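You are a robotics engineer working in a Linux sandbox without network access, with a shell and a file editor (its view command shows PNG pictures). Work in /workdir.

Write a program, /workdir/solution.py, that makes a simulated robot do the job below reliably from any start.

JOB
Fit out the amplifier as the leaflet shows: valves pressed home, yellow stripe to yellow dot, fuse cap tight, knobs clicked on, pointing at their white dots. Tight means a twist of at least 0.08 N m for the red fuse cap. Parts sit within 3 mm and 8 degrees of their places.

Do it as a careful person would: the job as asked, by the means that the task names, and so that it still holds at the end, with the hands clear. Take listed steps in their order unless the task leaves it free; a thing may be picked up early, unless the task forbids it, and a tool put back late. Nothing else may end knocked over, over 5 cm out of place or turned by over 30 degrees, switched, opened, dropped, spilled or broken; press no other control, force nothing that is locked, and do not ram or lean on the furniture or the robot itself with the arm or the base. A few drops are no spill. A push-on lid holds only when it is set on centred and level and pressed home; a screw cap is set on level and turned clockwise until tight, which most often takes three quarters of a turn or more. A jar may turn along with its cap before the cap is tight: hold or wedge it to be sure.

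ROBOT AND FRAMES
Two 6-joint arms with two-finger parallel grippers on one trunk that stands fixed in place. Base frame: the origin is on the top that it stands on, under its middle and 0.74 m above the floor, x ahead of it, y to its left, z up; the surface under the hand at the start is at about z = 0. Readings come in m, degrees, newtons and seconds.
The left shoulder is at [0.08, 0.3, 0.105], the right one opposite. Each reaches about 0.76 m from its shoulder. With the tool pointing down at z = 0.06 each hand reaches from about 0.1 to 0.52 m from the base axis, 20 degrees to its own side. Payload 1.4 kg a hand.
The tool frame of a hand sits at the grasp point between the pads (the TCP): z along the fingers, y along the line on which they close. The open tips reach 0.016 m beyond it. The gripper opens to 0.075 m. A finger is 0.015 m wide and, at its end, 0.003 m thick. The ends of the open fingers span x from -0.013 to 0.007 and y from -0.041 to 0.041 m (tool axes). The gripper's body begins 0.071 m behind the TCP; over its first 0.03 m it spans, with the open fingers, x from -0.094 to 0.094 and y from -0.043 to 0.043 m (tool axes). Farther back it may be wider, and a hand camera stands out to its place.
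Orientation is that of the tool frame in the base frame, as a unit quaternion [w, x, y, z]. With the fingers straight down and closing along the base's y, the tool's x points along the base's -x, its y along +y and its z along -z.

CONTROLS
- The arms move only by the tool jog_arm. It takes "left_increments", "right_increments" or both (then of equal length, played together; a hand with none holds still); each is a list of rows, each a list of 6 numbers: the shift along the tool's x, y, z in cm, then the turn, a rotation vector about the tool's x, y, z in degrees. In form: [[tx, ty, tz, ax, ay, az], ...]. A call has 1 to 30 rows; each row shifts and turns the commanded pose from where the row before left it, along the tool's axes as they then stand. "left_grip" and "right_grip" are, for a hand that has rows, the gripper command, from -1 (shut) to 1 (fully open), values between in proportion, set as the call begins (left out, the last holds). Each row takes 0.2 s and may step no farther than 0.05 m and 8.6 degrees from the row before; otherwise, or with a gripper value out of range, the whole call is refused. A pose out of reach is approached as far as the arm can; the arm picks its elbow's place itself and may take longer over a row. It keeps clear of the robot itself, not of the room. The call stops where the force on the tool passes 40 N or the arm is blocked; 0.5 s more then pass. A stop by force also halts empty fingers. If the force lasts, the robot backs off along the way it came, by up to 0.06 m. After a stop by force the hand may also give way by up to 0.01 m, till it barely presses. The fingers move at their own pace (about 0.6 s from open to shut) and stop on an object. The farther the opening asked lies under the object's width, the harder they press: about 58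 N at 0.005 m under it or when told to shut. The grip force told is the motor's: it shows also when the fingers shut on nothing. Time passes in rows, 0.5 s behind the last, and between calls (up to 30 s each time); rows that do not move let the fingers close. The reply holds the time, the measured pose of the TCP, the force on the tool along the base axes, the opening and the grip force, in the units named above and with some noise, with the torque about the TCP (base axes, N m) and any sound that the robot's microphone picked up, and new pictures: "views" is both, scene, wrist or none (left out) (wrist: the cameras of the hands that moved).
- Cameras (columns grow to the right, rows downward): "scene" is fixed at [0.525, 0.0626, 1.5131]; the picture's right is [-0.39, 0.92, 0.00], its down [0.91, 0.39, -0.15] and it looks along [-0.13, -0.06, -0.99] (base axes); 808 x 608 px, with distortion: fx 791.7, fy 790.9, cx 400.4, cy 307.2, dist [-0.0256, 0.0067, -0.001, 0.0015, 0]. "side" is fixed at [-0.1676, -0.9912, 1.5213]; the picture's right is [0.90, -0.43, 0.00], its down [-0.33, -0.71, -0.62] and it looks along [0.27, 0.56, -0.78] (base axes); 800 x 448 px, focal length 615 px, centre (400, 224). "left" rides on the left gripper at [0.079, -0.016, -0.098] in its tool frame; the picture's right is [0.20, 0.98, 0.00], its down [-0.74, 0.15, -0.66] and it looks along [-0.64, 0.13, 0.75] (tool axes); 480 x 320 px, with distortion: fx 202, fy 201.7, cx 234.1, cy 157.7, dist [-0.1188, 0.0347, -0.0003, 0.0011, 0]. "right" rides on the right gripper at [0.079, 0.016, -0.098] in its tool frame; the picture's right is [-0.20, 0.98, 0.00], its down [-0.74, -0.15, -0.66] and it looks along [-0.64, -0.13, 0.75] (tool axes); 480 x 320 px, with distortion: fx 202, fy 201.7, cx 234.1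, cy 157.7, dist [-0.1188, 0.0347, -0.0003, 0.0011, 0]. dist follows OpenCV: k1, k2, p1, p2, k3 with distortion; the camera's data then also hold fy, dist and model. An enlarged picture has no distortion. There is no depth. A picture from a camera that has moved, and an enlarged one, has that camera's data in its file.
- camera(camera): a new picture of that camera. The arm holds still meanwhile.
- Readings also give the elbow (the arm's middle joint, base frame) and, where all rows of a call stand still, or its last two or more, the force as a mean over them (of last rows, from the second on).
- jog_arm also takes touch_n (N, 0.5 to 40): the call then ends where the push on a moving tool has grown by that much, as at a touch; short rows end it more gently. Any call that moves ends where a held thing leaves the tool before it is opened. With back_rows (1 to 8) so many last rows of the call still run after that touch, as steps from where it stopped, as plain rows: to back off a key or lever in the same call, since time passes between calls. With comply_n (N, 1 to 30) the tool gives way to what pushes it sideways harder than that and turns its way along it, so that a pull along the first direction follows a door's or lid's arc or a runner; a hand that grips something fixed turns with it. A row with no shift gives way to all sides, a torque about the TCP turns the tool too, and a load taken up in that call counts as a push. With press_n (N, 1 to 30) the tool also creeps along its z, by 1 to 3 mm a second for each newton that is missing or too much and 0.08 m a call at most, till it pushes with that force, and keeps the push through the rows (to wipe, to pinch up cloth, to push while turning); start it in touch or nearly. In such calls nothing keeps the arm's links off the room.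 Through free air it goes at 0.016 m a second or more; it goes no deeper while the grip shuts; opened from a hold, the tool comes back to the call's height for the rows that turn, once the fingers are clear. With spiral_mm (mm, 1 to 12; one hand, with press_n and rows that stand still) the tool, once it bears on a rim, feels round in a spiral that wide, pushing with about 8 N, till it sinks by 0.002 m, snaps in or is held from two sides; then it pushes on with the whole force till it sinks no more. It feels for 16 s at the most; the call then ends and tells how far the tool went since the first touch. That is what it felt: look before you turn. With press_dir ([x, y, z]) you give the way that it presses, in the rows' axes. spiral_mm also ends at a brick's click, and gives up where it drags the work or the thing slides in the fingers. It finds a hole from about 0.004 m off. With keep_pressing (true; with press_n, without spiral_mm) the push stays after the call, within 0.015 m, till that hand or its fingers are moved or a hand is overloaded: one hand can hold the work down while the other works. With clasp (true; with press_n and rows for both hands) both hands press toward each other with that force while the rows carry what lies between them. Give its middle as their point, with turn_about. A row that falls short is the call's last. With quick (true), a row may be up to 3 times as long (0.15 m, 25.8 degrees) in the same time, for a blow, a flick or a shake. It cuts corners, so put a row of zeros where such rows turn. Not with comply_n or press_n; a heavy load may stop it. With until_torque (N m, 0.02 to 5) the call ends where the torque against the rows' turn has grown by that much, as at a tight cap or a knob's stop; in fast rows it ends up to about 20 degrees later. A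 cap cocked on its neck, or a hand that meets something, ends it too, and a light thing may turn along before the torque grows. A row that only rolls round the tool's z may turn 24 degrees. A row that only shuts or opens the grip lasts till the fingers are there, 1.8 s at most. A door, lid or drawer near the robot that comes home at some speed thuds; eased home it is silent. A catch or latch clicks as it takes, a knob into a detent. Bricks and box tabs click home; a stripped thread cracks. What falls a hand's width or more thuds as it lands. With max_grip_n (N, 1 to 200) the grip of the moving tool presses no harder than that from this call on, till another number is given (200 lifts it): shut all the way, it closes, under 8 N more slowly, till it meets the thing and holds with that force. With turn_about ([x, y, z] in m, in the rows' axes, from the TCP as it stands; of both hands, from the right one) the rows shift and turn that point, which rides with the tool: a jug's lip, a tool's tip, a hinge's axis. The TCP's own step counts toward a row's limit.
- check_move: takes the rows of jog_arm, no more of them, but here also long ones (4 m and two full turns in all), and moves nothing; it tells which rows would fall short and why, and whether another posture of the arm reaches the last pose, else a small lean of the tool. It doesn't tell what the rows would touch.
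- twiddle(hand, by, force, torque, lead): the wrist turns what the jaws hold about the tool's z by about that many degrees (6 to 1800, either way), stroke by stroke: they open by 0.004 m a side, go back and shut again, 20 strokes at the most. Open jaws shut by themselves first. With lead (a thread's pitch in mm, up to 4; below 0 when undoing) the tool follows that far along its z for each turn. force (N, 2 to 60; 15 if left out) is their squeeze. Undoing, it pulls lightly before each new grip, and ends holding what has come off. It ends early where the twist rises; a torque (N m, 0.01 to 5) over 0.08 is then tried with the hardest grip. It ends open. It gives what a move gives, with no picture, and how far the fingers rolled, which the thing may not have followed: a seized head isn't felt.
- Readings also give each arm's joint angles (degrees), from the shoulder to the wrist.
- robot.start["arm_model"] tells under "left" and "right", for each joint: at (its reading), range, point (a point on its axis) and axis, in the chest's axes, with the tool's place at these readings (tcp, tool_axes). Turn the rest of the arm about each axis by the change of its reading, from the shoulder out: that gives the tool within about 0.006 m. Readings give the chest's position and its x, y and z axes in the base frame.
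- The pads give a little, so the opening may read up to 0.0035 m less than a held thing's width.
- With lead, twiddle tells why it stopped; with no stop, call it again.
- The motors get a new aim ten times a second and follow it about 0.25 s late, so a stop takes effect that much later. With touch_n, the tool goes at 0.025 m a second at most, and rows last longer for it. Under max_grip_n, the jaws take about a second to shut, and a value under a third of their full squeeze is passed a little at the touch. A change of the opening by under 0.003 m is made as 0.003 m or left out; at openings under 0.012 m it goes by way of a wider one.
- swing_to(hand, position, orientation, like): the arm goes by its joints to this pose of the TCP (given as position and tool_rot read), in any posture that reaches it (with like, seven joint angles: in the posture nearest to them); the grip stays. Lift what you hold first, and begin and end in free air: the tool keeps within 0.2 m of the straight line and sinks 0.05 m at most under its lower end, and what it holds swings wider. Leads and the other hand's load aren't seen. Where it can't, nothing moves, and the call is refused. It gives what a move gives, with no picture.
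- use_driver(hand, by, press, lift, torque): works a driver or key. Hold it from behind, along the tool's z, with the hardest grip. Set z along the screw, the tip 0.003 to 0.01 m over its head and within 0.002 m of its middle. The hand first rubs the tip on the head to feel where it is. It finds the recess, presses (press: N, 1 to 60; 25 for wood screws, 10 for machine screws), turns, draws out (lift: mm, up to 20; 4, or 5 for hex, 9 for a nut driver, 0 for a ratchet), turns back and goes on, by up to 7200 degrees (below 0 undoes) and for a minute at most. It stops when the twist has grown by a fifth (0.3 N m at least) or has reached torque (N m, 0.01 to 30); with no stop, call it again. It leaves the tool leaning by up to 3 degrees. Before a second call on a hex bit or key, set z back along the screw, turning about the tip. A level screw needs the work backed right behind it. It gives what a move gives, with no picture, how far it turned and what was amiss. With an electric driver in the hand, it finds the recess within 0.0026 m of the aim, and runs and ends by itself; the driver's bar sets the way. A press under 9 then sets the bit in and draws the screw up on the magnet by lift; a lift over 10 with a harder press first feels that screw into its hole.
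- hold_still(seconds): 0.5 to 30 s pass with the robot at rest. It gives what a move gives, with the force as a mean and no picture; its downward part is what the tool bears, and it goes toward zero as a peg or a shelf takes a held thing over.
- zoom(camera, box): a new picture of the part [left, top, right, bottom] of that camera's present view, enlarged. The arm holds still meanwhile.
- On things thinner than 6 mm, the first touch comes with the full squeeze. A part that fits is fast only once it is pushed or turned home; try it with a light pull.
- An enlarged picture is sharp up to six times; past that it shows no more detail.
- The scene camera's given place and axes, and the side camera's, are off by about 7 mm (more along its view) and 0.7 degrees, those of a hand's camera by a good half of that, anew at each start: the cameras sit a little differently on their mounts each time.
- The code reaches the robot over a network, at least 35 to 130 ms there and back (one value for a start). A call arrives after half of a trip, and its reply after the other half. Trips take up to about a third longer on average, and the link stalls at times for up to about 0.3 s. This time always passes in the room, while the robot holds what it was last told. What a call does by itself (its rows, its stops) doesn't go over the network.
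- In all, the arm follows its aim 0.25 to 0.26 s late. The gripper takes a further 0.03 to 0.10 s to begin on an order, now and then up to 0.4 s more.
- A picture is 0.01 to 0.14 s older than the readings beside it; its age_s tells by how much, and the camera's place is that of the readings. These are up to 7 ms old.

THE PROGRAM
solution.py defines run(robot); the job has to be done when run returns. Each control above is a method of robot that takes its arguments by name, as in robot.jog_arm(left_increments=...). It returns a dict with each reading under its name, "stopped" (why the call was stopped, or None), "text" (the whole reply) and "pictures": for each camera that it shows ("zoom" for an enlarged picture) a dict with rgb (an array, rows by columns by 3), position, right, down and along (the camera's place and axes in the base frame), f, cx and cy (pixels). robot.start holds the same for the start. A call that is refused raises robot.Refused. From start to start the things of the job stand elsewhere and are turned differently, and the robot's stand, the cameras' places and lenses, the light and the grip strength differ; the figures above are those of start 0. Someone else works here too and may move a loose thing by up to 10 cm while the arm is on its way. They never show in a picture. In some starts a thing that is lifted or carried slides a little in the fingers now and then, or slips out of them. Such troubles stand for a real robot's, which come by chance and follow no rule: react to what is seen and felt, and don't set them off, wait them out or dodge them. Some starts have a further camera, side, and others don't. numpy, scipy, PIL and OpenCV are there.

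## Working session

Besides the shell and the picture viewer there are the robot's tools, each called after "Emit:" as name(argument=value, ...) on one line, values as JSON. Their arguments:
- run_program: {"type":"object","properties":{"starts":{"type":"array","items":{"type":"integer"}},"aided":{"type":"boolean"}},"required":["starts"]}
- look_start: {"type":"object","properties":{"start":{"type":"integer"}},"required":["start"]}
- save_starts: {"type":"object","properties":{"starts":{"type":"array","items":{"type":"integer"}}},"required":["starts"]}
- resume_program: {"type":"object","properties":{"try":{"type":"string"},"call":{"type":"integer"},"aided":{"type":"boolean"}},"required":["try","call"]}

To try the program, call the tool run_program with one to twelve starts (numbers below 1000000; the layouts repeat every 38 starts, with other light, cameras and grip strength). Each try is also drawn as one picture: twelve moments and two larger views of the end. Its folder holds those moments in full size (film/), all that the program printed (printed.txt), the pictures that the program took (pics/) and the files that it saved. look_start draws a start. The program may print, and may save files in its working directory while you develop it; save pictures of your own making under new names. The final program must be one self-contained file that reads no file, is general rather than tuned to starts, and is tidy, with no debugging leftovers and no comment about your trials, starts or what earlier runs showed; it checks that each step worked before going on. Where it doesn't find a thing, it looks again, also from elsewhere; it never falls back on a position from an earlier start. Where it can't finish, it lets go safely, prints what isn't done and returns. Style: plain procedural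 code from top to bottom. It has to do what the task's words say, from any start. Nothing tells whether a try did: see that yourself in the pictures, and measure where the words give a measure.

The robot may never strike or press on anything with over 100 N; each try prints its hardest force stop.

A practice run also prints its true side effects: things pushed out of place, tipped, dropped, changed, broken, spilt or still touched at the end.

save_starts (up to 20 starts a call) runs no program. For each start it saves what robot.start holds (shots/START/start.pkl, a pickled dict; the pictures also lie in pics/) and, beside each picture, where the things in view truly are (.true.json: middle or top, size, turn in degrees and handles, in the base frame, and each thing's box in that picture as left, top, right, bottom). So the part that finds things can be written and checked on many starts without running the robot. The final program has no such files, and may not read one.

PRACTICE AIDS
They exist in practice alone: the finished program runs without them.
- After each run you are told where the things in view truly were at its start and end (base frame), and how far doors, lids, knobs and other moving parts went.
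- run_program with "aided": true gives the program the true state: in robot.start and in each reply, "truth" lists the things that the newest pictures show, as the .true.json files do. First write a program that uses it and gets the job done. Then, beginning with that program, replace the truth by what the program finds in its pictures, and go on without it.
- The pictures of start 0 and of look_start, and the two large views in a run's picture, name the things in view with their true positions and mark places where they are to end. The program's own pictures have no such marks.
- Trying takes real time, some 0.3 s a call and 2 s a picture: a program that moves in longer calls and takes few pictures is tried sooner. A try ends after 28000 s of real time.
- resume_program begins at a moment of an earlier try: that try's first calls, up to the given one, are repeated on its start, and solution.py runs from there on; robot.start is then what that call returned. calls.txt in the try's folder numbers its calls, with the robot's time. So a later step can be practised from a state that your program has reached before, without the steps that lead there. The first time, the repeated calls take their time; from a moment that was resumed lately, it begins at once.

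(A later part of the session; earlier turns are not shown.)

```bash
cd /workdir; cat src/g_planning.py src/h_survey.py
```

```text
# ---------------------------------------------------------------- choosing grips and places

# Ways to grip each part: at which height, how far toward the fingertips, how wide it is there (mm), and a cost.
GRIPS = {"tall": [(38, 7, 29, 0), (52, 7, 29, 0), (66, 7, 29, 0), (52, 11.5, 29, 1), (11, 11.5, 32, 1)],
         "short": [(38, 7, 28, 0), (38, 11.5, 28, 1), (11, 11.5, 32, 1)],
         "fat": [(58, 5, 44, 0), (58, 11, 44, 1), (11, 11.5, 32, 1.5)],
         "can": [(52, 7, 39, 0), (67, 7, 39, 0)],
         "fuse": [(28, 11, 6, 0)], "cap": [(19, 9, 26, 0)], "knob": [(12, 9, 24, 0)]}
SQUEEZE = {"tall": 50, "short": 50, "fat": 50, "can": 11, "fuse": 18, "cap": 28, "knob": 50}  # N
STEPS = 36
SPINS = np.arange(STEPS) * 2 * np.pi / STEPS
TILTS = np.array([0, 10, 20, 32, 45, 56, 67, 78, 90, 105, 120, 135, 148]) * DEG
MARKED = VALVES + ("knob",)  # parts whose spin matters
# How far above its seat a part first touches the chassis, and where else it may catch on the way down (mm).
LEDGES = {"tall": (13,), "short": (13,), "fat": (13,), "can": (72, 35, 14), "fuse": (18,), "cap": (17, 7), "knob": (12,)}


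def grip_families(kind):
    """For each way to grip a part: tool poses in its frame by azimuth and tilt, the width, and the cost."""
    families = []
    for height, depth, width, cost in GRIPS[kind]:
        grips = shift(height * MM * UP) @ turn(1, np.pi + np.r_[TILTS, -TILTS[1:]]) @ shift(-depth * MM * UP)
        balls = np.vstack([finger_balls((width + 1) * MM), body_balls("left")])
        grips = grips[(solid_distance(SOLIDS[kind], carry(grips, balls[:, :3])) > balls[:, 3]).all(1)]
        families.append((turn(2, SPINS)[:, None] @ grips, width * MM, cost))
    return families


def backed_off(hand, kind, poses, grips):
    """Tool poses from which open fingers slide straight onto a part; pitched outward where the wrist needs it."""
    down, across = np.maximum(-grips[..., 2, 2], 1e-3), np.maximum(length(grips[..., :2, 2]), 1e-3)
    over_top = (HEIGHT[kind] + 10 * MM + 6 * MM * across - carry(grips, FINGERTIP)[..., 2]) / down
    distance = np.minimum(over_top, (GRIPS[kind][0][2] / 2 + 12) * MM / across + 10 * MM)
    plain = poses @ grips @ shift(np.multiply.outer(-distance, UP))
    tip = carry(plain, FINGERTIP)
    pivot = shift(tip) @ turn(2, np.arctan2(*(tip - shoulder(hand)).T[1::-1]).T)
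    pitched = pivot @ turn(1, -12 * DEG) @ inverse(pivot) @ plain
    return np.where((joints_for(hand, plain)[1] > 5 * DEG)[..., None, None], plain, pitched)


def grip_costs(hand, item, poses, grips, rise, opening):
    """How awkward it is to take or leave a part at poses with grips; infinite where it cannot be done.

    The part has to `rise` straight up, and the fingers need room to stand at an `opening`.
    Grips that are only planned need more room, as they never come out quite so.
    """
    least_room, least_gap = (0.7 * DEG, 0.2 * MM) if item is S.arm[hand].held and grips.ndim == 2 else (2.5 * DEG, 1.2 * MM)
    poses, grips = np.broadcast_arrays(poses, grips)
    tools = poses @ grips
    costs, able = np.full(tools.shape[:-2], np.inf), nominal_joints(hand, tools)[1] & (tools[..., 2, 2] < 0.3)
    able &= (carry(tools, body_balls(hand)[:, :3])[..., 2] > 0.01).all(-1)
    tools, backed = tools[able], backed_off(hand, item.kind, poses[able], grips[able])
    joints, room = joints_for(hand, np.stack([tools, backed, lifted(tools, rise)]))
    room = np.minimum(room, 82 * DEG - np.abs(joints[..., 4])).min(0)
    free = np.where((room > least_room) & (np.ptp(joints, axis=0).max(-1) < 50 * DEG), np.inf, 0.0)
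    things = [other for other in S.things if other is not item] + arm_things(OTHER[hand], parked(OTHER[hand]))
    for along in (0.0, 1.0, 0.5):
        left = free > least_gap
        rows = joints[0][left] + along * (joints[1][left] - joints[0][left])
        free[left] = np.minimum(free[left], clearance(hand, rows, finger_balls(opening), things, 0.012) - 3 * MM * along)
    found = np.maximum(1.5 - room / (7 * DEG), 0) ** 2 + np.maximum(1.6 - free / (5 * MM), 0) ** 2
    for rows in joints[:2, free > least_gap]:
        found[free > least_gap] += np.clip(2 - own_gap(hand, rows, finger_balls(opening)) / 0.015, 0, 2)
    for failed in S.shunned:
        apart = np.linalg.norm((tools - failed)[:, :3], axis=1) @ [0, 1, 2, 50]
        found += 4 * np.exp(-apart ** 2)
    costs[able] = np.where(free > least_gap, found, np.inf)
    return costs


def leaving_costs(hand, item, sites, grips, width):
    """Costs, by site, spin and grip, of setting a part down; the first site is its seat in the amplifier."""
    tilt = np.arccos(np.clip(-grips[..., 2, 2], -1, 1))
    costs = []
    for number, site in enumerate(sites):
        poses = site @ turn(2, SPINS) if grips.ndim == 2 else site
        rise = (7 + LEDGES[item.kind][0]) * MM if number == 0 else 0.02
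        slant = tilt / (30 * DEG) if number == 0 else tilt / (90 * DEG) * (lean(site) < 1)
        costs.append(grip_costs(hand, item, poses, grips, rise, width + 8 * MM) + slant ** 2)
    return np.array(costs)


def table_spots(item, count):
    """Free places on the table, spread out, the nearest to the amplifier first."""
    spots = lattice(np.arange(0.16, 0.5, 0.02), np.arange(-0.5, 0.5, 0.02), [0])
    room = gap(spots[:, None] + 0.02 * UP, 0.0, [other for other in S.things if other is not item] + fixed_things(), -1.0, 0.1)
    spots = spots[room > 0.035 + HEIGHT[item.kind] / 2]
    merit, chosen = -length(spots - S.chassis.pose[:3, 3]) - np.abs(spots[:, 1]), []
    while len(chosen) < count and np.isfinite(merit).any():
        chosen.append(spots[merit.argmax()])
        merit[length(spots - chosen[-1]) < 0.07] = -np.inf
    return chosen


def resting_sites(item, choice):
    """Poses in which a part may be set down on its way: none, upright ones, or also lying ones."""
    sites = []
    if choice > 0 and item.kind in VALVES:
        others = [other for other in solid_things(item) if other.kind not in HOLES]
        sites += [hole for hole in holes() if overlap("can", hole, others) < 0]
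    elif choice > 0 and item.kind == "fuse":
        sites += [block.pose @ shift(FUSE_HOLE - 14 * MM * UP) for block in S.things if block.kind == "small block"]
    elif choice > 0:
        sites += [shift(spot) for spot in table_spots(item, 6)]
    if choice > 1:
        lying = resting(item.kind, LEANS[item.kind][0] * DEG if item.kind in VALVES else np.pi / 2)
        sites += [shift(spot + 2 * MM * UP) @ turn(2, angle) @ lying for spot in table_spots(item, 5) for angle in SPINS[::6]]
    return sites


def prospects(item, seat, choice):
    """Sites for a part, and the costs of the rest of its way: from each site and spin, and from each grip.

    A valve is seated only once its stripe has shown plainly, in the hand or standing in a block.  So the
    costs by hand and grip come twice: with the stripe's place exactly known, and without.
    """
    sites, families = [seat] + resting_sites(item, choice), grip_families(item.kind)
    costs = np.concatenate([np.stack([leaving_costs(hand, item, sites, grips, width) + cost / 2 for hand in SIDE], 1)
                            for grips, width, cost in families], -1).astype(np.float32)
    doubled = np.concatenate([costs, costs], 2)
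    spun = [doubled[:, :, k:k + STEPS] for k in range(STEPS)]  # spin, site, hand, azimuth, tilt
    remaining = np.full((len(sites), STEPS), np.inf, np.float32)
    remaining[0, :1 if item.kind in MARKED else STEPS] = 0
    seating = np.min([some[0] + rest for some, rest in zip(spun, remaining[0])], 0)
    cameras = carry(np.concatenate([grips for grips, _, _ in families], 1), S.arm["left"].mount[:3, 3] * [1, 0, 1])
    in_hand = unit(cameras - np.array([16, 0, 11]) * MM)[..., 0] > 0.33
    toward = [unit(shoulder(nearer_first(site[:3, 3])[0]) - site[:3, 3]) for site in sites]
    on_site = np.array([((site @ turn(2, SPINS))[:, :3, 0] @ way > 0.3) & (lean(site) < 1) for site, way in zip(sites, toward)])
    for _ in range(5):
        detour = np.min([(some[1:] + rest[1:, None, None, None]).min(0, initial=np.inf) for some, rest in zip(spun, remaining.T)], 0)
        sure = np.minimum(detour, seating)
        unsure = np.where(in_hand | (item.kind not in VALVES), sure, detour)
        for spin, some in enumerate(spun):
            remaining[1:, spin] = 3 + (some[1:] + np.where(on_site[1:, spin, None, None, None], sure, unsure)).min((1, 2, 3))
    return SimpleNamespace(sites=sites, remaining=remaining, seating=seating, sure=sure, unsure=unsure)


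def nearer_first(point):
    return sorted(SIDE, key=lambda hand: length(point - shoulder(hand)))


PLAYS = (7 * MM, 3.5 * MM)  # room on either side between the open fingers and a part


def taking_costs(item, pose):
    """Costs, by play, hand, azimuth and tilt, of taking a part up from a pose."""
    families = grip_families(item.kind)
    return np.array([[np.hstack([grip_costs(hand, item, pose, grips, 0.022, width + 2 * play) + cost / 2
                                 for grips, width, cost in families]) + (play < 5 * MM) for hand in SIDE]
                     for play in PLAYS])


def plan(item, seat):
    """The first grip on the cheapest way to a part's seat, with set-downs and new grips where needed."""
    taking, known = taking_costs(item, item.pose), item.mark == "exact" and lean(item.pose) < 1
    if not np.isfinite(taking).any():
        return None
    for choice in range(3):
        ahead = prospects(item, seat, choice)
        total = taking + (ahead.sure if known else ahead.unsure)
        if total.min() < taking.min() + 4 + 7 * choice:
            break
    play, hand, azimuth, tilt = best = np.unravel_index(total.argmin(), total.shape)
    grip, width = [(grip, width) for grips, width, _ in grip_families(item.kind) for grip in grips[azimuth]][tilt]
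    direct = (known or item.kind not in MARKED) and ahead.seating[best[1:]] <= ahead.sure[best[1:]]
    route = SimpleNamespace(cost=total.min(), item=item, hand=list(SIDE)[hand], grip=grip, width=width,
                            opening=width + 2 * PLAYS[play], seat=seat, direct=direct, tries=0)
    return route if np.isfinite(route.cost) else None


def cradles(item):
    """Tool poses, in a lying part's frame, in which half open fingertips rest on it; with the opening and a cost."""
    for height, width in sorted({(height * MM, width * MM) for height, _, width, _ in GRIPS[item.kind]}):
        for share, cost in ((0.75, 0.0), (0.5, 1.0)):
            roll, slant, flip = lattice(np.arange(-30, 31, 10) * DEG, np.arange(-60, 61, 15) * DEG, (0, np.pi)).T
            tips = np.outer(np.sqrt(1 - share ** 2) * width / 2 + 6 * MM * np.abs(np.sin(slant)), [1, 0, 0]) + height * UP
            grips = (turn(2, np.arctan2(*item.pose[2, 1::-1]) + roll) @ shift(tips) @ turn(1, slant - np.pi / 2)
                     @ turn(2, flip) @ shift(-FINGERTIP))
            yield grips, share * width, cost + (roll / (25 * DEG)) ** 2 + (slant / (60 * DEG)) ** 2


def plan_drag(item):
    """A way to drag a lying part over the table to where the fingers get round it."""
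    balls, others = part_balls(item.kind), [other for other in S.things if other is not item] + fixed_things()
    moves = np.arange(0, 0.14, 0.012)[:, None] * turn(2, SPINS + heading(item.pose @ turn(1, -np.pi / 2)))[:, None, :3, 0]
    poses = shift(moves) @ item.pose
    room = gap(carry(poses, balls[:, :3]).reshape(-1, len(balls), 3), balls[:, 3], others, -1.0).reshape(moves.shape[:2])
    ways = np.where(np.minimum.accumulate(room, 1) > min(room[0, 0], 2 * MM) - 2 * MM, length(moves) / 0.04, np.inf)
    options = []
    for hand in SIDE:
        for grips, opening, extra in cradles(item):
            costs = grip_costs(hand, item, item.pose, grips, 0.01, opening) + extra
            options += [(cost, hand, grip, opening, more) for cost, grip, more in zip(costs, grips, extra) if cost < np.inf]
    options = sorted(options, key=lambda option: option[0])[:12]
    if not options:
        return None
    along = np.array([np.maximum.accumulate(grip_costs(hand, item, poses, grip, 0.01, opening), 1) + more
                      for _, hand, grip, opening, more in options])
    totals, tried = along.min(0) + ways + np.maximum(3 - room / (8 * MM), 0) ** 2, []
    totals[:, :2] = np.inf
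    while np.isfinite(totals).any() and len(tried) < 10:
        way, step = np.unravel_index(totals.argmin(), totals.shape)
        tried.append((totals[way, step] + 2 * min(taking_costs(item, poses[way, step]).min(), 15), way, step))
        totals[length(moves - moves[way, step]) < 0.02] = np.inf
    if not tried:
        return None
    cost, way, step = min(tried)
    _, hand, grip, opening, _ = options[along[:, way, step].argmin()]
    return SimpleNamespace(cost=cost, item=item, hand=hand, grip=grip, opening=opening, move=moves[way, step])


def choose_place(route):
    """The best pose in which to leave the part as it is now held, and whether that is its seat.

    After two failures the seat is left for another grip, after three only the table will do.
    """
    item, grip = route.item, inverse(S.arm[route.hand].hold)
    for choice in range(3):
        ahead = prospects(item, route.seat, choice)
        sites, remaining = ahead.sites, ahead.remaining
        remaining[1:] = np.minimum(remaining[1:], 99)
        remaining[0] += np.inf if route.tries > 2 or (item.kind in MARKED and item.mark != "exact") else 0
        remaining[[route.tries > 3 and in_block(item.kind, site) is not None for site in sites]] = np.inf
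        total = leaving_costs(route.hand, item, sites, grip, route.width) + remaining
        site, spin = np.unravel_index(total.argmin(), total.shape)
        if total.min() < (4 + 7 * choice if choice < 2 else np.inf):
            return sites[site] @ turn(2, SPINS[spin]), site == 0
    return any_place(route), False


def any_place(route):
    """A pose in which to leave a part low over the table, leaning as it now hangs in the fingers."""
    hand, item, arm = route.hand, route.item, S.arm[route.hand]
    pose = tool(hand) @ arm.hold
    pose = shift([-pose[0, 3], -pose[1, 3], 3 * MM - lowest(hand, arm.joints, load_balls(hand))]) @ pose
    poses = np.concatenate([shift(spot) @ turn(2, SPINS) @ pose for spot in table_spots(item, 20)])
    costs = grip_costs(hand, item, poses, inverse(arm.hold), 0.02, route.width + 8 * MM)
    if not np.isfinite(costs).any():
        raise Setback(f"there is no place for the {NAMES[item.kind]}")
    route.tries = max(route.tries, 4)
    return poses[costs.argmin()]


def in_block(kind, pose):
    """The block in which a part at this pose stands, if any."""
    return next((item for item in S.things if item.kind in HOLES and overlap(kind, lifted(pose, -0.02), [item]) > 0), None)


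NAMES = {"tall": "tall valve", "short": "short valve", "fat": "fat valve", "can": "screening can", "fuse": "fuse",
         "cap": "fuse cap", "knob": "knob"}


def seats():
    """The parts' kinds and seats, in the chassis frame, in the order of the leaflet's steps."""
    valves = zip(["tall"] * 4 + ["fat"] + ["short"] * 2, shift(SOCKETS) @ turn(2, -np.pi / 2))
    cans = [("can", shift([x, y, PLATE])) for x, y, _ in SOCKETS[5:]]
    fuse = [("fuse", shift(HOLDER - 18 * MM * UP)), ("cap", shift(HOLDER - 7 * MM * UP))]
    knobs = [("knob", shift(shaft - 12 * MM * UP) @ turn(2, np.pi / 2)) for shaft in SHAFTS]
    return list(valves) + cans + fuse + knobs


# ---------------------------------------------------------------- taking stock

PARTS = [kind for kind in STOCK if kind not in HOLES]
BELIEF = dict.fromkeys(PARTS, 0.36) | {"can": 0.45, "tall": 0.38}  # the least score of a part that is truly there


def close_look(hand, item):
    return look(hand, around(corners(item), 8 * MM))


def forget(item):
    S.things, S.last_seen = [other for other in S.things if other is not item], item.pose[:3, 3]


def refute(item):
    """Forget a thing that was never there, and do not find it there again."""
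    S.things = [other for other in S.things if other is not item]
    S.ghosts.append(item)


def lookouts(target, distances, flattest):
    """A hand, the nearer if it can, and safe joint readings from which its camera sees a point."""
    for count, farther, enough in ((6000, 0.0, 20), (30000, 0.08, 20), (30000, 0.16, 1)):
        for hand in nearer_first(target):
            balls, things = load_balls(hand), S.things + arm_things(OTHER[hand], parked(OTHER[hand]))
            choices = viewpoints(hand, target, (distances[0], distances[1] + farther), flattest, count, 20 * DEG)
            choices = choices[lowest(hand, choices, balls) > HEADROOM][:300]
            choices = choices[clearance(hand, choices, balls, things) > 0.03]
            if len(choices) >= enough:
                park(OTHER[hand])
                return hand, choices
    return None, None


def inspect(item, height=0.0):
    """Look at a part from side after side till its kind, pose and mark are known; forget it if it is not there.

    Returns how well the pictures agree with it.  A doubt of its `height` may be given.
    """
    hand, choices = lookouts(middle(item), (0.2, 0.32), (65 if item.kind in VALVES else 45) * DEG)
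    item.checked = True
    if not hand:
        return 0.0
    band = carry(item.pose, rings(SOLIDS[item.kind][0][2] / MM + 2, [11 if item.kind in VALVES else 17], 24))
    rays = unit(hand_camera(hand, choices)[:, None, :3, 3] - band)
    steps = band[:, None] + rays[:, :, None] * np.geomspace(3 * MM, 0.12, 12)[:, None]
    shown = np.maximum((rays * unit(band - band.mean(0))).sum(-1), 0) ** 0.5
    shown *= gap(steps, 0.0, solid_things(item), 0.0, 0.0) > -MM
    seen, views, tipped = np.zeros(len(band)), [], lean(item.pose) > 10 * DEG
    while len(views) < 4:
        weights = np.r_[1 + 20 * (item.mark == "rough"), np.ones(len(band) - 1)]  # the stripe should be at the first
        best = (np.maximum(shown - seen, 0) @ weights - 0.7 * length(choices - S.arm[hand].aim)).argmax()
        seen = np.maximum(seen, shown[best])
        travel(hand, choices[best])
        views.append(look(hand, around(corners(item), 0.02)))
        kinds = VALVES if item.kind in VALVES and not tipped and not item.home else [item.kind]
        trials = [thing(kind, item.pose, stands_for=item) for kind in kinds]
        scores = [refit(trial, views, 2 * MM, height + slack(item) * (len(views) > 1)) for trial in trials]
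        item.kind, item.pose = kinds[np.argmax(scores)], trials[np.argmax(scores)].pose
        score = max(scores) if max(scores) > 0.6 else settle(item, views, 2.5 * MM, height + slack(item))
        before = item.pose
        found = item.kind in MARKED and any([measure_spin(item, view) for view in views])
        steps = -round(heading(inverse(before) @ item.pose) / (15 * DEG))
        shown, seen = np.roll(shown, steps, 1), np.roll(seen, steps)
        to_see = shown[:, 0].max() > 0.6 > seen[0] if item.mark == "rough" else (shown - seen).max() > 0.5
        enough = len(views) > max(tipped, score < 0.5, 2 * (BELIEF[item.kind] - 0.05 < score < 0.48))
        if enough and (item.kind not in MARKED or item.mark == "exact" or not to_see or score < BELIEF[item.kind]):
            break
    if not found and (item.mark == "unseen" or seen[0] > 0.6):
        hidden = ndimage.gaussian_filter1d(seen, 3, mode="wrap").argmin()
        item.pose, item.mark = item.pose @ turn(2, hidden * 15 * DEG), "unseen"
    log('inspect', item.kind, len(views), [round(v, 2) for v in scores], round(score, 2), item.mark, getattr(item, 'profile', 0), versus(item, views[-1]))  # dev
    keep_views('insp', views if score < 0.45 or 0.2 < lean(item.pose) < 1.2 else [], item)  # dev
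    if score < BELIEF[item.kind]:
        refute(item)
    return score


def scan(views):
    """Add the missing things that these views show."""
    first = not hasattr(S, 'scanned'); S.scanned = True  # dev
    find(views, HOLES, 0.4)
    find(views, PARTS, 0.5)
    if any(map(missing, VALVES)):
        find_in_holes(views)
    find(views, PARTS, 0.38, steep=True)
    keep_views('scan', views if first or views[0].camera != 'scene' else [])  # dev
    log('scan', views[0].camera, ' '.join('%s%d' % (item.kind[:2], 100 * getattr(item, 'score', 0)) for item in S.things if item.kind in PARTS and not item.checked), 'missing', [kind for kind in STOCK if missing(kind)])  # dev


def inspect_new():
    for item in sorted((item for item in S.things if item.kind in PARTS and not item.checked), key=lambda item: -item.pose[1, 3]):
        inspect(item)


def overview(swing=125):
    """Take stock with the scene camera, the arms out of the way, and look closely at what is new; returns the view."""
    for hand in SIDE:
        park(hand, swing)
    views = [look("scene")]
    for hand in filter(lambda hand: S.arm[hand].held, SIDE):
        S.arm[hand].held.pose = held_pose(hand)
    for item in solid_things(*(arm.held for arm in S.arm.values())):
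        if item.kind in STOCK and not item.home and in_sight(views[0], corners(item), solid_things(item)).mean() > 0.5:
            trial = thing(item.kind, item.pose, stands_for=item)
            score = refit(trial, [closer(views, item)], 1.5 * MM)
            if score < 0.3 or length(middle(trial) - middle(item)) > 6 * MM:
                log('gone', item.kind, round(score, 2), length(middle(trial) - middle(item)) * 1000, versus(item))  # dev
                forget(item)
    scan(views)
    if swing == 125:
        map_clutter(views[0])
    inspect_new()
    return views[0]


def survey(kinds=tuple(STOCK)):
    """Take stock; while things of these kinds are missing, look again from elsewhere."""
    view = overview()
    if any(map(missing, kinds)):
        overview(50)
    spots = lattice(np.arange(0.08, 0.66, 0.18), np.arange(-0.6, 0.65, 0.2), [0.02])
    hidden = np.array([1 - in_sight(view, spot + rings(60, [0]), solid_things() + fixed_things()).mean() for spot in spots])
    for spot in [S.last_seen * [1, 1, 0.5], *spots[np.argsort(length(spots - S.last_seen) - 0.4 * hidden)]]:
        hand, choices = lookouts(spot, (0.3, 0.4), 45 * DEG) if any(map(missing, kinds)) else (None, None)
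        if hand:
            travel(hand, choices[length(choices - S.arm[hand].aim).argmin()])
            scan([look(hand)])
            inspect_new()
    S.ghosts = S.ghosts if not any(map(missing, kinds)) else []
    map_clutter(view)
```

```bash
cd /workdir; cat src/f_finding.py
```

```text
# ---------------------------------------------------------------- finding things

# Ranges of log brightness, log red over green and log green over blue, against the table's grey.
COLOURS = {
    "dull": ((-9, 0.1), (-0.25, 0.42), (-0.25, 0.42)),
    "red": ((-9, 9), (0.75, 9), (-0.3, 0.5)),
    "brown": ((-1.8, -0.2), (0.37, 0.85), (0.2, 0.85)),
    "wood": ((-1.3, 0.4), (0.12, 0.5), (0.2, 0.7)),
    "cream": ((-0.2, 9), (0.0, 0.2), (0.05, 0.24)),
    "plain": ((-9, 9), (-0.2, 0.16), (-0.2, 0.14)),
}
# Coloured stretches of each part in mm: from and to which height, radius, and by which radius the colour has ended.
PATCHES = {
    "tall": [("black", 2, 19.5, 15.7, 21), ("glassy", 26, 86, 14, 23)],
    "short": [("red", 2, 19.5, 15.7, 21), ("glassy", 26, 54, 13, 22)],
    "fat": [("brown", 2, 19.5, 15.7, 21), ("glassy", 26, 96, 15, 30)],
    "can": [("spot", 79, 79, 4.5, 12)],
    "knob": [("cream", 3, 16, 12, 18)],
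    "cap": [("red", 3, 23, 12.5, 19)],
}
STOCK = {"large block": 1, "small block": 1, "tall": 4, "fat": 1, "short": 2, "can": 2, "fuse": 1, "cap": 1, "knob": 3}
WORK_AREA = lattice(np.arange(0, 0.72, 0.003), np.arange(-0.78, 0.78, 0.003), [0])
LEANS = {"tall": (92, 25), "short": (97, 30), "fat": (98, 83, 25)}


def table_grey(view, logs):
    """The table's colour in a picture of log colours: the commonest among the near greys."""
    table = sample(view, WORK_AREA[::23], logs)
    table = table[np.isfinite(table[:, 0])]
    table = table if len(table) > 30 else logs[::6, ::6].reshape(-1, 3)
    table = table[np.ptp(table, axis=1) <= max(0.4, np.percentile(np.ptp(table, axis=1), 10))]
    grey = np.median(table[table.mean(1) >= np.percentile(table.mean(1), 30)], 0)
    for width in (0.1, 0.06, 0.04):
        off = table - grey
        grey += np.average(off, 0, np.exp(-(np.ptp(off, axis=1) / width) ** 2 - (off.mean(1) / 0.3) ** 2) + 1e-12)
    return grey


def colour_maps(view):
    """How much each pixel of a view has each colour, from 0 to 255."""
    logs = np.log(cv2.GaussianBlur(np.float32(view.rgb), (0, 0), 0.6) + 12)
    red, green, blue = cv2.split(logs - table_grey(view, logs))
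    light = (red + green + blue) / 3
    maps = dict.fromkeys(COLOURS, 1.0)
    for colour, ranges in COLOURS.items():
        for tint, (low, high), soft in zip((light, red - green, green - blue), ranges, (0.3, 0.06, 0.05)):
            maps[colour] *= np.clip(np.minimum(tint - low, high - tint) / soft + 0.5, 0, 1)
    width = max(3 * MM * view.f / view.pose[2, 3] * -view.pose[2, 2], 1.2)
    grain = cv2.GaussianBlur(np.abs(light - cv2.GaussianBlur(light, (0, 0), width)), (0, 0), width)
    raised = cv2.morphologyEx(light, cv2.MORPH_TOPHAT, np.ones((int(6 * width) * 2 + 1,) * 2))
    dull, plain = maps.pop("dull"), maps.pop("plain")
    maps.update(glassy=np.clip(grain / 0.1 - 0.2, 0, 1) * dull, black=np.clip(-light / 0.9 - 0.25, 0, 1) * dull,
                spot=np.clip((cv2.GaussianBlur(light, (0, 0), 3 * width) - light) / 0.15 - 0.3, 0, 1),
                table=plain * ((raised < 0.2) | (light < 0.1)))
    maps = {colour: np.uint8(255 * image) for colour, image in maps.items()}
    for base in ("black", "brown", "red"):  # closed over the stripe and over highlights
        maps[base] = cv2.morphologyEx(maps[base], cv2.MORPH_CLOSE, np.ones((int(width) * 2 + 3,) * 2))
    return maps


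def coloured(view, colour, points):
    """How much a view has a colour at these points, from 0 to 1; NaN outside the picture."""
    view.colours = view.colours or colour_maps(view)
    return sample(view, points, view.colours[colour]) / 255


def share(view, colour, points):
    """The share of each set of points (..., m, 3) that falls on a colour."""
    return np.nan_to_num(coloured(view, colour, points)).mean(-1)


def rings(radius, heights, count=12):
    angles, z = lattice(np.arange(count) * 2 * np.pi / count, heights).T
    return np.c_[radius * np.cos(angles), radius * np.sin(angles), z] * MM


def probes(kind, pose):
    """For each colour of a thing, points in its frame that show it and points round about that do not."""
    if kind in HOLES:
        half, along = SOLIDS[kind][0][1], (-0.8, -0.4, 0, 0.4, 0.8)
        edge = np.vstack([lattice(along, (-1, 1), [0]), lattice((-1, 1), along, [0])])
        return [("wood", edge * (half - 5 * MM) + BLOCK_TOP * UP, edge * (half + 8 * MM) + BLOCK_TOP * UP)]
    found = []
    for colour, bottom, top, radius, beyond in PATCHES[kind]:
        level = rings(1, [0]) / MM @ pose[:3, :3]
        outside = (level * beyond + np.outer((top + bottom) / 2 + (top - bottom) * 0.3 * level[:, 2], UP)) * MM
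        inside = rings(0.7 * radius, np.linspace(bottom + 1, top - 1, 3 + int((top - bottom) / 20)), 6)
        found.append((colour, inside, outside[np.abs(level[:, 2]) < 0.8]))
    return found


def contrast(view, kind, poses):
    """How well the colours of a thing stand out at each of some poses that lean alike, up to 1."""
    scores = [share(view, colour, carry(poses, inside)) * (1 - 0.8 * share(view, colour, carry(poses, outside)))
              for colour, inside, outside in probes(kind, poses[0])]
    return np.prod(scores, 0) ** (1 / len(scores))


def resting(kind, tilt):
    """The pose of a thing that rests at a tilt on the plane z = 0, its middle over the origin."""
    if not tilt:
        return np.eye(4)
    pose = turn(1, tilt) @ shift(-HEIGHT[kind] / 2 * UP)
    profile = np.array([(radius, 0, z) for z0, r0, z1, r1, _ in SIDES[kind] for z, radius in ((z0, r0), (z1, r1))]
                       + [(radius, 0, z) for z, radius, _ in RIMS[kind]]) * MM
    return lifted(pose, -carry(pose, profile)[:, 2].min())


def ground(points):
    """Height of the table, a block or the chassis under each point."""
    heights = np.zeros(len(points))
    for item in S.things:
        if item.kind == "chassis" or item.kind in HOLES:
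            over = (np.abs(carry(inverse(item.pose), points)[:, :2]) < SOLIDS[item.kind][0][1][:2]).all(1)
            heights[over] = PLATE if item is S.chassis else BLOCK_TOP
    return heights


def guesses(view, kind, tilt, places):
    """Poses at a tilt at which a picture's colours suggest a thing, the best first."""
    rest, block, things = resting(kind, tilt), kind in HOLES, solid_things() + fixed_things()
    colour, inside, _ = probes(kind, rest)[0]
    key = carry(rest, inside.mean(0))
    steep = 0 < tilt < 60 * DEG
    spots = places + np.outer(0 if block or steep else ground(places), UP)
    probe = key[2] * UP + rings(22 if block else 3, [0], 5)
    spots = spots[in_batches(lambda some: share(view, colour, some[:, None] + probe), spots, 10000) > 0.4]
    spots = spots[in_sight(view, spots + key[2] * UP, things)]
    inner, outer = (spots[:, None] + key[2] * UP + rings(radius, [0]) for radius in ((22, 110) if block else (3, 30)))
    merit = share(view, colour, inner) * (1 - share(view, colour, outer)) ** 0.5
    spots = spots[np.argsort(-merit)[:min((merit > 0.3).sum(), 3000)]]
    angles = np.arange(0, 180, 4) if block else np.arange(0, 360, 9) if tilt else np.zeros(1)
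    turned = turn(2, angles * DEG) @ shift(-key * [1, 1, 0]) @ rest
    poses = (np.float32(shift(spots)) @ np.float32(turned[:, None])).reshape(-1, 4, 4)
    scores = in_batches(lambda some: contrast(view, kind, some), poses) if len(poses) else np.zeros(0)
    poses, kept = poses[np.argsort(-scores)[:min((scores > 0.25).sum(), 20000)]], []
    depth = overlap(kind, poses, things)
    poses = poses[(depth < 8 * MM) & ((depth > -9 * MM) | (not steep))]  # a steep valve leans on something
    while len(poses) and len(kept) < (4 if block else 4 + STOCK[kind] * (10 if tilt > 1 else 3)):
        kept.append(from_vector(to_vector(poses[0])))
        ends = carry(inverse(poses[0]) @ poses, np.outer([0, HEIGHT[kind]], UP))
        poses = poses[length((ends - ends[0]) * [1, 1, 0.7]).max(1) > (0.02 if block else 0.014)]
    return kept


def solid_things(*spared):
    spared = [getattr(item, "stands_for", item) for item in spared]
    return [item for item in S.things if item.kind != "clutter" and not any(item is other for other in spared)]


def refit(item, views, spread, height=0.0):
    """Fit a resting thing to pictures; returns how well its edges and its colour agree with them.

    It keeps its height and lean unless a doubt of the `height` is given.
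    """
    axis, tipped = item.pose[:3, 2], lean(item.pose) > 10 * DEG
    frame = shift(middle(item)) @ turn(2, np.arctan2(axis[1], axis[0]))
    swivel = spread / 0.1 if item.kind in HOLES else 2 * spread / HEIGHT[item.kind] * tipped
    tipping = 0.75 * swivel * tipped * (height > 0)
    doubt = np.maximum([spread * (1 + tipped), spread, height, tipping * (lean(item.pose) < 1), tipping, swivel], 1e-6)
    item.pose, edges = fit_outline(item, views, frame, doubt, solid_things(item))
    return edges * np.clip(0.6 + 0.7 * colour_match(item, views), 0, 1)


def settle(item, views, spread, height=0.0):
    """Refit a thing from several starts round about and keep the best."""
    offsets = np.vstack([np.zeros(3), rings(3 * spread / MM, [0], 6)])
    trials = [thing(item.kind, shift(offset) @ item.pose, stands_for=item) for offset in offsets]
    scores = [refit(trial, views, spread, height) for trial in trials]
    item.pose = trials[np.argmax(scores)].pose
    return refit(item, views, 1.5 * MM, height)


def slack(item):
    """The doubt of a loose thing's height: none if it stands, some if it lies and may lean on something."""
    return 1.2 * MM * (lean(item.pose) > 10 * DEG)


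def colour_match(item, views):
    """The share of a thing's visible face that has its main colour."""
    if item.kind == "fuse":
        return 1.0
    colour, points, _ = probes(item.kind, item.pose)[0]
    inward = points
    if item.kind not in HOLES:
        _, bottom, top, radius, _ = PATCHES[item.kind][0]
        points, inward = (rings(radius + extra, np.linspace(bottom, top, 5), 24) for extra in (0.5, -0.8))
    points, inward = carry(item.pose, points), carry(item.pose, inward)
    values = np.concatenate([coloured(view, colour, inward)
                             [facing(view, points, item) & in_sight(view, points, solid_things(item))] for view in views])
    return np.nansum(values) / (np.isfinite(values).sum() + 2)


def overlap(kind, poses, things):
    """How deep a thing at one or more poses reaches into any of these things."""
    heights = np.linspace(0.2, 0.8, 5) * HEIGHT[kind]
    radii = np.minimum(0.8 * SOLIDS[kind][0][2], 0.8 * np.minimum(heights, heights[::-1]))
    return -gap(carry(poses, np.outer(heights, UP)), radii, things, -1.0, 0.01)


def closer(views, item):
    """A view that shows a thing well: one of these, or a new enlarged one, which is added."""
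    points = around(corners(item), 8 * MM)
    for view in views[1:]:
        if (np.abs(project(view, points) / view.size - 0.5) < 0.5).all():
            return view
    if in_sight(views[0], points).any():
        views.append(look(views[0].camera, around(np.round(middle(item), 1), 0.17 if views[0].camera == "scene" else 0.12)))
    return views[-1]


def candidates(view, kind, tilts):
    """Things of a kind that may be in a view."""
    blocks = [item for item in S.things if item.kind in HOLES]
    if kind == "fuse":
        return [thing(kind, item.pose @ shift(FUSE_HOLE - 14 * MM * UP)) for item in blocks if item.kind == "small block"]
    places = WORK_AREA[::2 if kind in HOLES else 1]
    poses = [pose for tilt in tilts for pose in guesses(view, kind, tilt * DEG, places)]
    if kind == "small block":
        hole = HOLES[kind] + rings(9, [0])
        poses = [min(pose, pose @ turn(2, np.pi), key=lambda p: share(view, "wood", carry(p, hole))) for pose in poses]
    if kind == "tall":  # dark all over, so that its ends are easily mistaken
        poses += [pose @ shift(0.078 * UP) @ turn(0, np.pi) for pose in poses if lean(pose) > 60 * DEG]
    return [thing(kind, pose) for pose in poses]


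def holes():
    return [item.pose @ shift(hole) for item in S.things if item.kind in HOLES for hole in HOLES[item.kind]]


def best_valve(pose, views, spread):
    """The kind of valve that best explains the pictures at a pose, and its score."""
    trials = [thing(kind, pose) for kind in VALVES]
    scores = [refit(trial, views, spread) + 0.08 * (missing(trial.kind) > 0) for trial in trials]
    return trials[np.argmax(scores)], max(scores)


def find_in_holes(views):
    """Add the valves that cover holes of the blocks."""
    found = []
    for hole in holes():
        rim, view = carry(hole, rings(13, [0.5], 24)), closer(views, thing("short", hole))
        if share(view, "wood", rim) < 0.6:
            found.append(best_valve(hole, [view], 1.5 * MM))
    for item, score in sorted(found, key=lambda entry: -entry[1]):
        rim = carry(item.pose, rings(13, [0.5], 24))
        if score > 0.25 and overlap(item.kind, item.pose, solid_things()) < 3 * MM and in_sight(views[0], rim, solid_things()).mean() > 0.3:
            item.score = score  # dev
            S.things.append(item)


def missing(kind):
    return max(STOCK[kind] - sum(item.kind == kind for item in S.things), 0)


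def find(views, kinds, needed, steep=False):
    """Add what these views show of the things that are missing, if asked also valves that lean steeply."""
    found = []
    for kind in filter(missing, kinds):
        for item in candidates(views[0], kind, [tilt for tilt in LEANS.get(kind, [0]) if steep or not 0 < tilt < 60]):
            view = closer(views, item)
            score = refit(item, [view], 3 * MM, slack(item))
            known = any(other.kind == kind and length(middle(other) - middle(item)) < 4 * MM and best > score
                        for best, other in found)
            known |= any(other.kind == kind and length(middle(other) - middle(item)) < 0.015 for other in S.ghosts)
            if score > 0.4 and not known:
                found.append((settle(item, [view], 3 * MM, slack(item)), item))
    for score, item in sorted(found, key=lambda entry: -entry[0]):
        score -= 0.15 * (item.kind == "can")  # any dark spot looks a little like one
        if score > needed and missing(item.kind) and (item.kind == "fuse" or overlap(item.kind, item.pose, solid_things()) < 3 * MM):
            item.score = score  # dev
            S.things.append(item)


def map_clutter(view):
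    """Map what stands on the table besides the job's own things."""
    origin = shift([0, -0.8, 0])
    shape = np.rint(2 * SOLIDS["clutter"][0][1][:2] / CELL).astype(int)
    cells = carry(origin, lattice(np.arange(shape[0]), np.arange(shape[1]), [0]) * CELL)
    taken = np.all([coloured(view, "table", cells + z * UP) < 0.5 for z in (0.006, 0.018)], 0)
    known = solid_things() + fixed_things()
    for z in (0.002, 0.018):
        taken[taken] = in_batches(lambda some: (gap(toward_eye(view, some), 0.0, known, -1.0, 0.01) > 4 * MM)
                                  & in_sight(view, some), cells[taken] + z * UP)
    taken = ndimage.binary_closing(ndimage.binary_opening(taken.reshape(shape), np.ones((3, 3))), np.ones((19, 19)))
    distance = (ndimage.distance_transform_edt(~taken) - ndimage.distance_transform_edt(taken)) * CELL
    S.things = solid_things() + [thing("clutter", origin, map=distance)]


def stripe_profile(item, view, spins):
    """How yellow a valve's base is at each spin, and how squarely that side faces the camera."""
    points = carry(item.pose @ turn(2, spins), lattice([16.4], [0], np.linspace(2, 19, 8)) * MM)
    square = ((item.pose @ turn(2, spins))[:, :3, 0] * unit(view.pose[:3, 3] - points.mean(1))).sum(1)
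    seen = in_sight(view, points.reshape(-1, 3), solid_things(item)).reshape(len(spins), -1) & (square > -0.05)[:, None]
    red, green, blue = np.moveaxis(np.nan_to_num(sample(view, points)) + 10, -1, 0)
    beside = np.percentile(green[seen] if seen.any() else green, 25)
    signs = np.log(green / beside) / 0.5, (red / blue - 1.1) / 0.2, ((green - blue) / np.maximum(red - blue, 1) - 0.55) / 0.15
    return (np.clip(signs, 0, 1).prod(0) * seen).sum(1) / np.maximum(seen.sum(1), 4), square


def pointer_profile(item, view, spins):
    """How plainly a dark line runs over a knob's top at each spin, and how squarely the top faces the camera."""
    line = lattice(np.arange(-3, 3.1, 0.25), np.linspace(2.5, 10, 8), [18.2])[:, [1, 0, 2]] * MM
    points = carry(item.pose @ turn(2, spins), line)
    seen = in_sight(view, points.reshape(-1, 3), solid_things(item)).reshape(len(spins), -1, 8)[:, 8:-8]
    light = np.log(np.nan_to_num(sample(view, points)).mean(-1) + 15).reshape(len(spins), -1, 8)
    ridge = np.minimum(light[:, :-16], light[:, 16:]) - ndimage.uniform_filter1d(light, 7, axis=1)[:, 8:-8]
    square = item.pose[:3, 2] @ unit(view.pose[:3, 3] - middle(item)) - 0.25
    return (ridge * seen).mean(2).max(1), np.full(len(spins), square)


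def measure_spin(item, view):
    """Turn a valve or knob about its axis so that its mark lies toward +x; False if the mark does not show."""
    spins = np.arange(0, 360, 1.5) * DEG
    profile, square = (pointer_profile if item.kind == "knob" else stripe_profile)(item, view, spins)
    profile = ndimage.gaussian_filter1d(profile, 1.5, mode="wrap")
    offsets = wrap(spins - spins[profile.argmax()])
    crest = np.maximum(profile - 0.5 * profile.max(), 1e-9) * (np.abs(offsets) < 25 * DEG)
    plain = np.average(square, weights=crest) > 0.28
    item.profile = round(profile.max(), 2), round(np.average(square, weights=crest), 2), round(wrap(spins[profile.argmax()] + np.average(offsets, weights=crest)) / DEG)  # dev
    shows = profile.max() > (0.5 if item.kind == "knob" else 0.78)
    if shows and (plain or item.mark == "unseen"):
        item.pose = item.pose @ turn(2, spins[profile.argmax()] + np.average(offsets, weights=crest))
        item.mark = "exact" if plain else "rough"
    return shows
```

```bash
cd /workdir; grep -n "^def " src/d_cameras.py src/e_outline.py; sed -n '/^def viewpoints/,$p' src/d_cameras.py; cat tools/ed.py; cat dev/harness.py; cat tools/brief.sh
```

```text
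src/d_cameras.py:5:def stated_pose(picture):
src/d_cameras.py:12:def hand_camera(hand, joints, errors=None):
src/d_cameras.py:17:def camera_pose(camera):
src/d_cameras.py:21:def raw_pixels(camera, pose, points):
src/d_cameras.py:31:def picture_size(camera):
src/d_cameras.py:35:def in_frame(camera, pose, points, border=10):
src/d_cameras.py:40:def around(points, border):
src/d_cameras.py:45:def look(camera, points=None):
src/d_cameras.py:57:def as_view(camera, picture):
src/d_cameras.py:68:def project(view, points, pose=None):
src/d_cameras.py:73:def sample(view, points, image=None):
src/d_cameras.py:84:def plane_points(pose, half, step):
src/d_cameras.py:90:def ring_mean(image, inner, outer):
src/d_cameras.py:98:def peak(image):
src/d_cameras.py:109:def socket_pattern(view, guess, reach, turns, scales=(1.0,)):
src/d_cameras.py:139:def measure_marks(view, chassis, reach):
src/d_cameras.py:161:def resect(view, chassis, found, doubt):
src/d_cameras.py:175:def locate_camera(view, chassis, doubt):
src/d_cameras.py:187:def chassis_from(view, guess, reach):
src/d_cameras.py:200:def find_leaflet(view):
src/d_cameras.py:224:def fit_arm(hand):
src/d_cameras.py:240:def viewpoints(hand, target, distances, flattest, count, ahead=8 * DEG):
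src/d_cameras.py:250:def calibrate(hand, count=14):
src/e_outline.py:37:def middle(item):
src/e_outline.py:41:def circle(z, radius, weight, x=0.0, y=0.0):
src/e_outline.py:47:def block_edges(kind):
src/e_outline.py:55:def dome_edge(eye, z, radius, rise, weight):
src/e_outline.py:65:def round_edges(kind, eye):
src/e_outline.py:82:def outline(kind, eye):
src/e_outline.py:88:def robot_balls(view):
src/e_outline.py:101:def toward_eye(view, points):
src/e_outline.py:106:def facing(view, points, item):
src/e_outline.py:111:def in_sight(view, points, others=()):
src/e_outline.py:126:def edge_profiles(view, item, reach, others):
src/e_outline.py:154:def fit_outline(item, views, frame, doubt, others=()):
src/e_outline.py:179:def best_step(effect, weights, strength, state):
src/e_outline.py:193:def fine_step(effect, weights, strength, state):
def viewpoints(hand, target, distances, flattest, count, ahead=8 * DEG):
    """Random joint readings at which the hand's camera has a point at least some angle `ahead` of its axis."""
    slant, azimuth, roll, distance, ahead = S.random.uniform(
        (0, -np.pi, -np.pi, distances[0], ahead), (flattest, np.pi, np.pi, distances[1], ahead / 2 + 18 * DEG), (count, 5)).T
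    cameras = (shift(target) @ turn(2, azimuth) @ turn(1, np.pi - slant) @ turn(2, roll)
               @ shift(np.multiply.outer(-distance, UP)) @ turn(0, -ahead))
    joints, room = joints_for(hand, cameras @ inverse(S.arm[hand].mount))
    return joints[(room > 6 * DEG) & (np.abs(joints[:, 4]) < 70 * DEG)]


def calibrate(hand, count=14):
    """Look at the chassis from many postures and fit the arm's errors."""
    arm = S.arm[hand]
    set_jaws(hand, 0.0, 5)
    marks, balls = carry(S.chassis.pose, MARKS), load_balls(hand)
    for _ in range(3):
        choices = viewpoints(hand, marks.mean(0), (0.2, 0.33), 50 * DEG, 12000)
        choices = choices[(clearance(hand, choices, balls, obstacles(hand)) > 0.045)
                          & (lowest(hand, choices, balls) > HEADROOM + 0.02)
                          & in_frame(hand, hand_camera(hand, choices), marks, 20).all(1)]
        if not len(choices):
            continue
        chosen = [choices[lowest(hand, choices, balls).argmax()]]
        while len(chosen) < count:
            chosen.append(choices[length((choices[:, None] - chosen) * [2, 2, 2, 1, 1, 0.7]).min(1).argmax()])
        joints = chosen[0]
        while chosen:
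            joints = chosen.pop(length(np.array(chosen) - joints).argmin())
            travel(hand, joints)
            view = look(hand, around(marks, 0.015 if len(arm.sightings) > 2 else 0.05))
            located = locate_camera(view, S.chassis.pose, (0.03, 5 * DEG))
            if located:
                arm.sightings.append((view.joints, *located))
                misfits = fit_arm(hand)
        if len(arm.sightings) > 0.7 * count and np.median(misfits) < 3:
            return
    raise Setback(f"the {hand} arm could not be calibrated")
import glob
def sub(old,new):
    hits=[f for f in glob.glob('/workdir/src/[a-z]_*.py') if old in open(f).read()]
    assert len(hits)==1 and open(hits[0]).read().count(old)==1,(hits,old[:80])
    s=open(hits[0]).read();open(hits[0],'w').write(s.replace(old,new))
def redef(name,new):
    import re
    for f in glob.glob('/workdir/src/[a-z]_*.py'):
        s=open(f).read();m=re.search(r'^def %s\(.*?(?=^\S|\Z)'%name,s,re.S|re.M) if ('def %s('%name) in s else None
        if m:
            m=re.compile(r'^def %s\(.*?\n(?=\n\n\S|\Z)'%name,re.S|re.M).search(s)
            open(f,'w').write(s[:m.start()]+(new.strip('\n')+'\n' if new else '')+s[m.end()+(0 if new else 2):]);return
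    raise KeyError(name)


# ======== development harness (not in the final program)
import pickle, time, traceback, os, glob, re
np.set_printoptions(precision=1, suppress=True, linewidth=200)
LOG = open('log.txt', 'w')
def log(*a):
    print(re.sub(r'np\.float\d+|np\.', '', ' '.join(['[%d]' % getattr(S, 'calls', 0)] + [('%.2f' % x if isinstance(x, (float, np.floating)) else str(x)) for x in a])), file=LOG, flush=True)
WALL = {}; LIMIT = 3000
class Counted:
    def __init__(self, robot):
        self.robot, self.start, self.Refused = robot, robot.start, robot.Refused
    def __getattr__(self, name):
        def call(**k):
            S.calls += 1
            if S.reply['t'] > LIMIT if hasattr(S, 'reply') else 0: raise RuntimeError('time limit')
            t0 = time.time(); r = getattr(self.robot, name)(**k)
            w = WALL.setdefault(name, [0, 0]); w[0] += 1; w[1] += time.time() - t0
            if r.get('truth'):
                S.truth = r['truth']
                for t in S.truth:
                    if 'chassis' in t['name']: S.true_chassis = t
            if r.get('stopped') or r.get('heard') not in (None, 'snap'): log('  !!', name, r.get('stopped'), r.get('heard'))
            return r
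        return call
def checkpoint(name):
    pickle.dump({k: v for k, v in vars(S).items() if k != 'robot'}, open(f'ck_{S.calls}.pkl', 'wb'))
def restore(robot, path):
    vars(S).update(pickle.load(open('/workdir/' + path, 'rb')))
    S.robot = Counted(robot)
TRUE_NAME = {'tall':'tall v','fat':'fat v','short':'short v','can':'screen','knob':'knob','cap':'fuse cap','large block':'large','small block':'small','fuse':'cartr'}
def snap(it, view):
    w = SimpleNamespace(**vars(view)); w.rgb = view.rgb.astype(np.uint8); w.colours = {}
    os.makedirs('v', exist_ok=True)
    pickle.dump((w, it.kind, it.pose, [(o.kind, o.pose) for o in solid_things(it) if length(o.pose[:3, 3] - it.pose[:3, 3]) > .008 or o.kind != it.kind], getattr(S, 'truth', None)), open('v/%d.pkl' % S.calls, 'wb'))
def versus(it, view=None):
    if view: snap(it, view)
    if not getattr(S, 'truth', None) or not hasattr(S, 'true_chassis'): return ''
    c = S.true_chassis; F = S.chassis.pose @ inverse(shift([*c['centre'][:2], 0]) @ turn(2, c['yaw'] * DEG))
    mine = carry(it.pose, [0, 0, (HEIGHT[it.kind] - .013 * (it.kind in VALVES)) / 2])
    T = [t for t in S.truth if TRUE_NAME[it.kind] in t['name']]
    if not T: return '| no truth'
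    t = min(T, key=lambda t: length(carry(F, np.array(t['centre'])) - mine))
    s = '| err %s lean %.0f/%.0f' % ((mine - carry(F, np.array(t['centre']))) * 1000, lean(it.pose) / DEG, t['tilt'])
    if it.kind in MARKED and lean(it.pose) < .2: s += ' spin %.0f' % (wrap(heading(it.pose) - heading(F) - (t['yaw'] + (90 if it.kind == 'knob' else -90)) * DEG) / DEG)
    return s
def keep(name, o):
    pickle.dump(o, open(name + '.pkl', 'wb'))
PATIENCE = 4
def work(kinds=PARTS):
    try:
        for kind, seat in seats():
            if kind in kinds:
                fit_part(kind, S.chassis.pose @ seat)
    except Setback as e: print('GAVE UP', e); log('GAVE UP', e)
    for hand in SIDE: withdraw(hand)
def begin(robot):
    S.calls = 0; set_up(Counted(robot)); S.truth = robot.start.get('truth')
    for t in S.truth or []:
        if 'chassis' in t['name']: S.true_chassis = t
def guarded(f):
    t0 = time.process_time()
    try: f()
    except Exception:
        log(traceback.format_exc()); print(traceback.format_exc()[-300:])
    checkpoint('end'); log('END t', S.reply['t'], 'cpu', time.process_time() - t0, 'rss', __import__('resource').getrusage(0).ru_maxrss >> 10, {k: (n, round(w)) for k, (n, w) in WALL.items()})
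def keep_views(name, views, item=None):
    if views:
        keep('%s_%d' % (name, S.calls), ([SimpleNamespace(**(vars(v) | {'colours': {}})) for v in views], item, S.things, getattr(S, 'truth', None), getattr(S, 'true_chassis', None)))
#!/bin/sh
# brief.sh <run folder> [from] [to]: one line per leg, plus anything unusual
python3 - "$@" <<'PY'
import sys,re
a=int(sys.argv[2]) if len(sys.argv)>2 else 0;b=int(sys.argv[3]) if len(sys.argv)>3 else 1e9
out=[];n=0;taps=0;last=None
for l in open(f'/workdir/runs/{sys.argv[1]}/log.txt'):
    m=re.match(r'\[(\d+)\] (.*)',l)
    if not m:
        if not l.startswith(' ') and l.strip(): out.append('\n'+l.strip()[:150])
        continue
    n=int(m[1]);t=re.sub(r' +',' ',re.sub(r'[()]','',m[2])).strip().replace('[ ','[').replace(' ]',']');w=t.split()
    if not a<=n<=b: continue
    if w[0]=='tap': taps+=1;continue
    if taps: out.append(f' T{taps}');taps=0
    if w[0]=='===' and w[1]=='drag': out.append(f'\n{n} DRAG '+' '.join(w[2:]))
    elif w[0]=='dragged': out.append(' '+t)
    elif w[0]=='key': out.append(f' k{w[1]}:{float(w[2]):.1f}' if float(w[2])>1.7 else '')
    elif w[0]=='stop': out.append(' stop'+w[1])
    elif w[0]=='===': out.append(f'\n{n} {w[2]} {w[3][0]} c{w[5]} '+re.sub(r'.*lean (\d+) (\w)\w+ tilt (\d+) h (\S+) open \d+ t (\d+)',r'L\1\2 g\3/\4 t\5',t))
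    elif w[0]=='reach': out.append(f' r{w[3][1:]}')
    elif w[0]=='hold': out.append(f' h{w[1][1:]}'+(f'/{w[2][1:]}SLID' if 'SLID' in t else ''))
    elif w[0]=='put': out.append(' >'+re.sub(r'.* (\S+)\] lean (\d+) tilt (\d+)',r'z\1 L\2 g\3',t).replace('. ',' ').replace(' L0',''))
    elif w[0]=='felt': out.append(' f'+re.search(r'(\S+)\]',t)[1])
    elif w[0]=='sink': out.append(f' s{w[2]}'*(float(w[2])>=9)+'!'*('snap' in t))
    elif w[0]=='seated': out.append(f' OK{w[1][1:]} dz'+re.search(r'\[\S+ \S+ (\S+)',t)[1]+(' sp'+re.search(r'\[.*? (\S+)\]',t)[1] if 'spin' in t else ''))
    elif w[0]=='inspect': out.append(f' i:{w[1][:2]}{w[2]}'+re.search(r'\] \d?(\.\d+)',t)[1]+re.search(r'(exact|rough|unseen)',t)[1][0])
    elif w[0]=='scan':
        s=' scan:'+w[1][0]+'-'+','.join(re.findall(r"'(\w\w)",t))
        if not out or out[-1]!=s and not(w[1]!='scene' and out[-1].startswith(' scan:') and out[-1][8:]==s[8:]): out.append(s)
    elif w[0]=='turned': out.append(f' {w[1]}' if w[2]!='0' else '')
    elif w[0]=='block': out.append(f' b{w[1][1:]}')
    elif w[0] in('spin','relaxed','change','resync','lag'): pass
    else: out.append(f'\n   {n} {t[:130]}')
print(''.join(out))
PY
```

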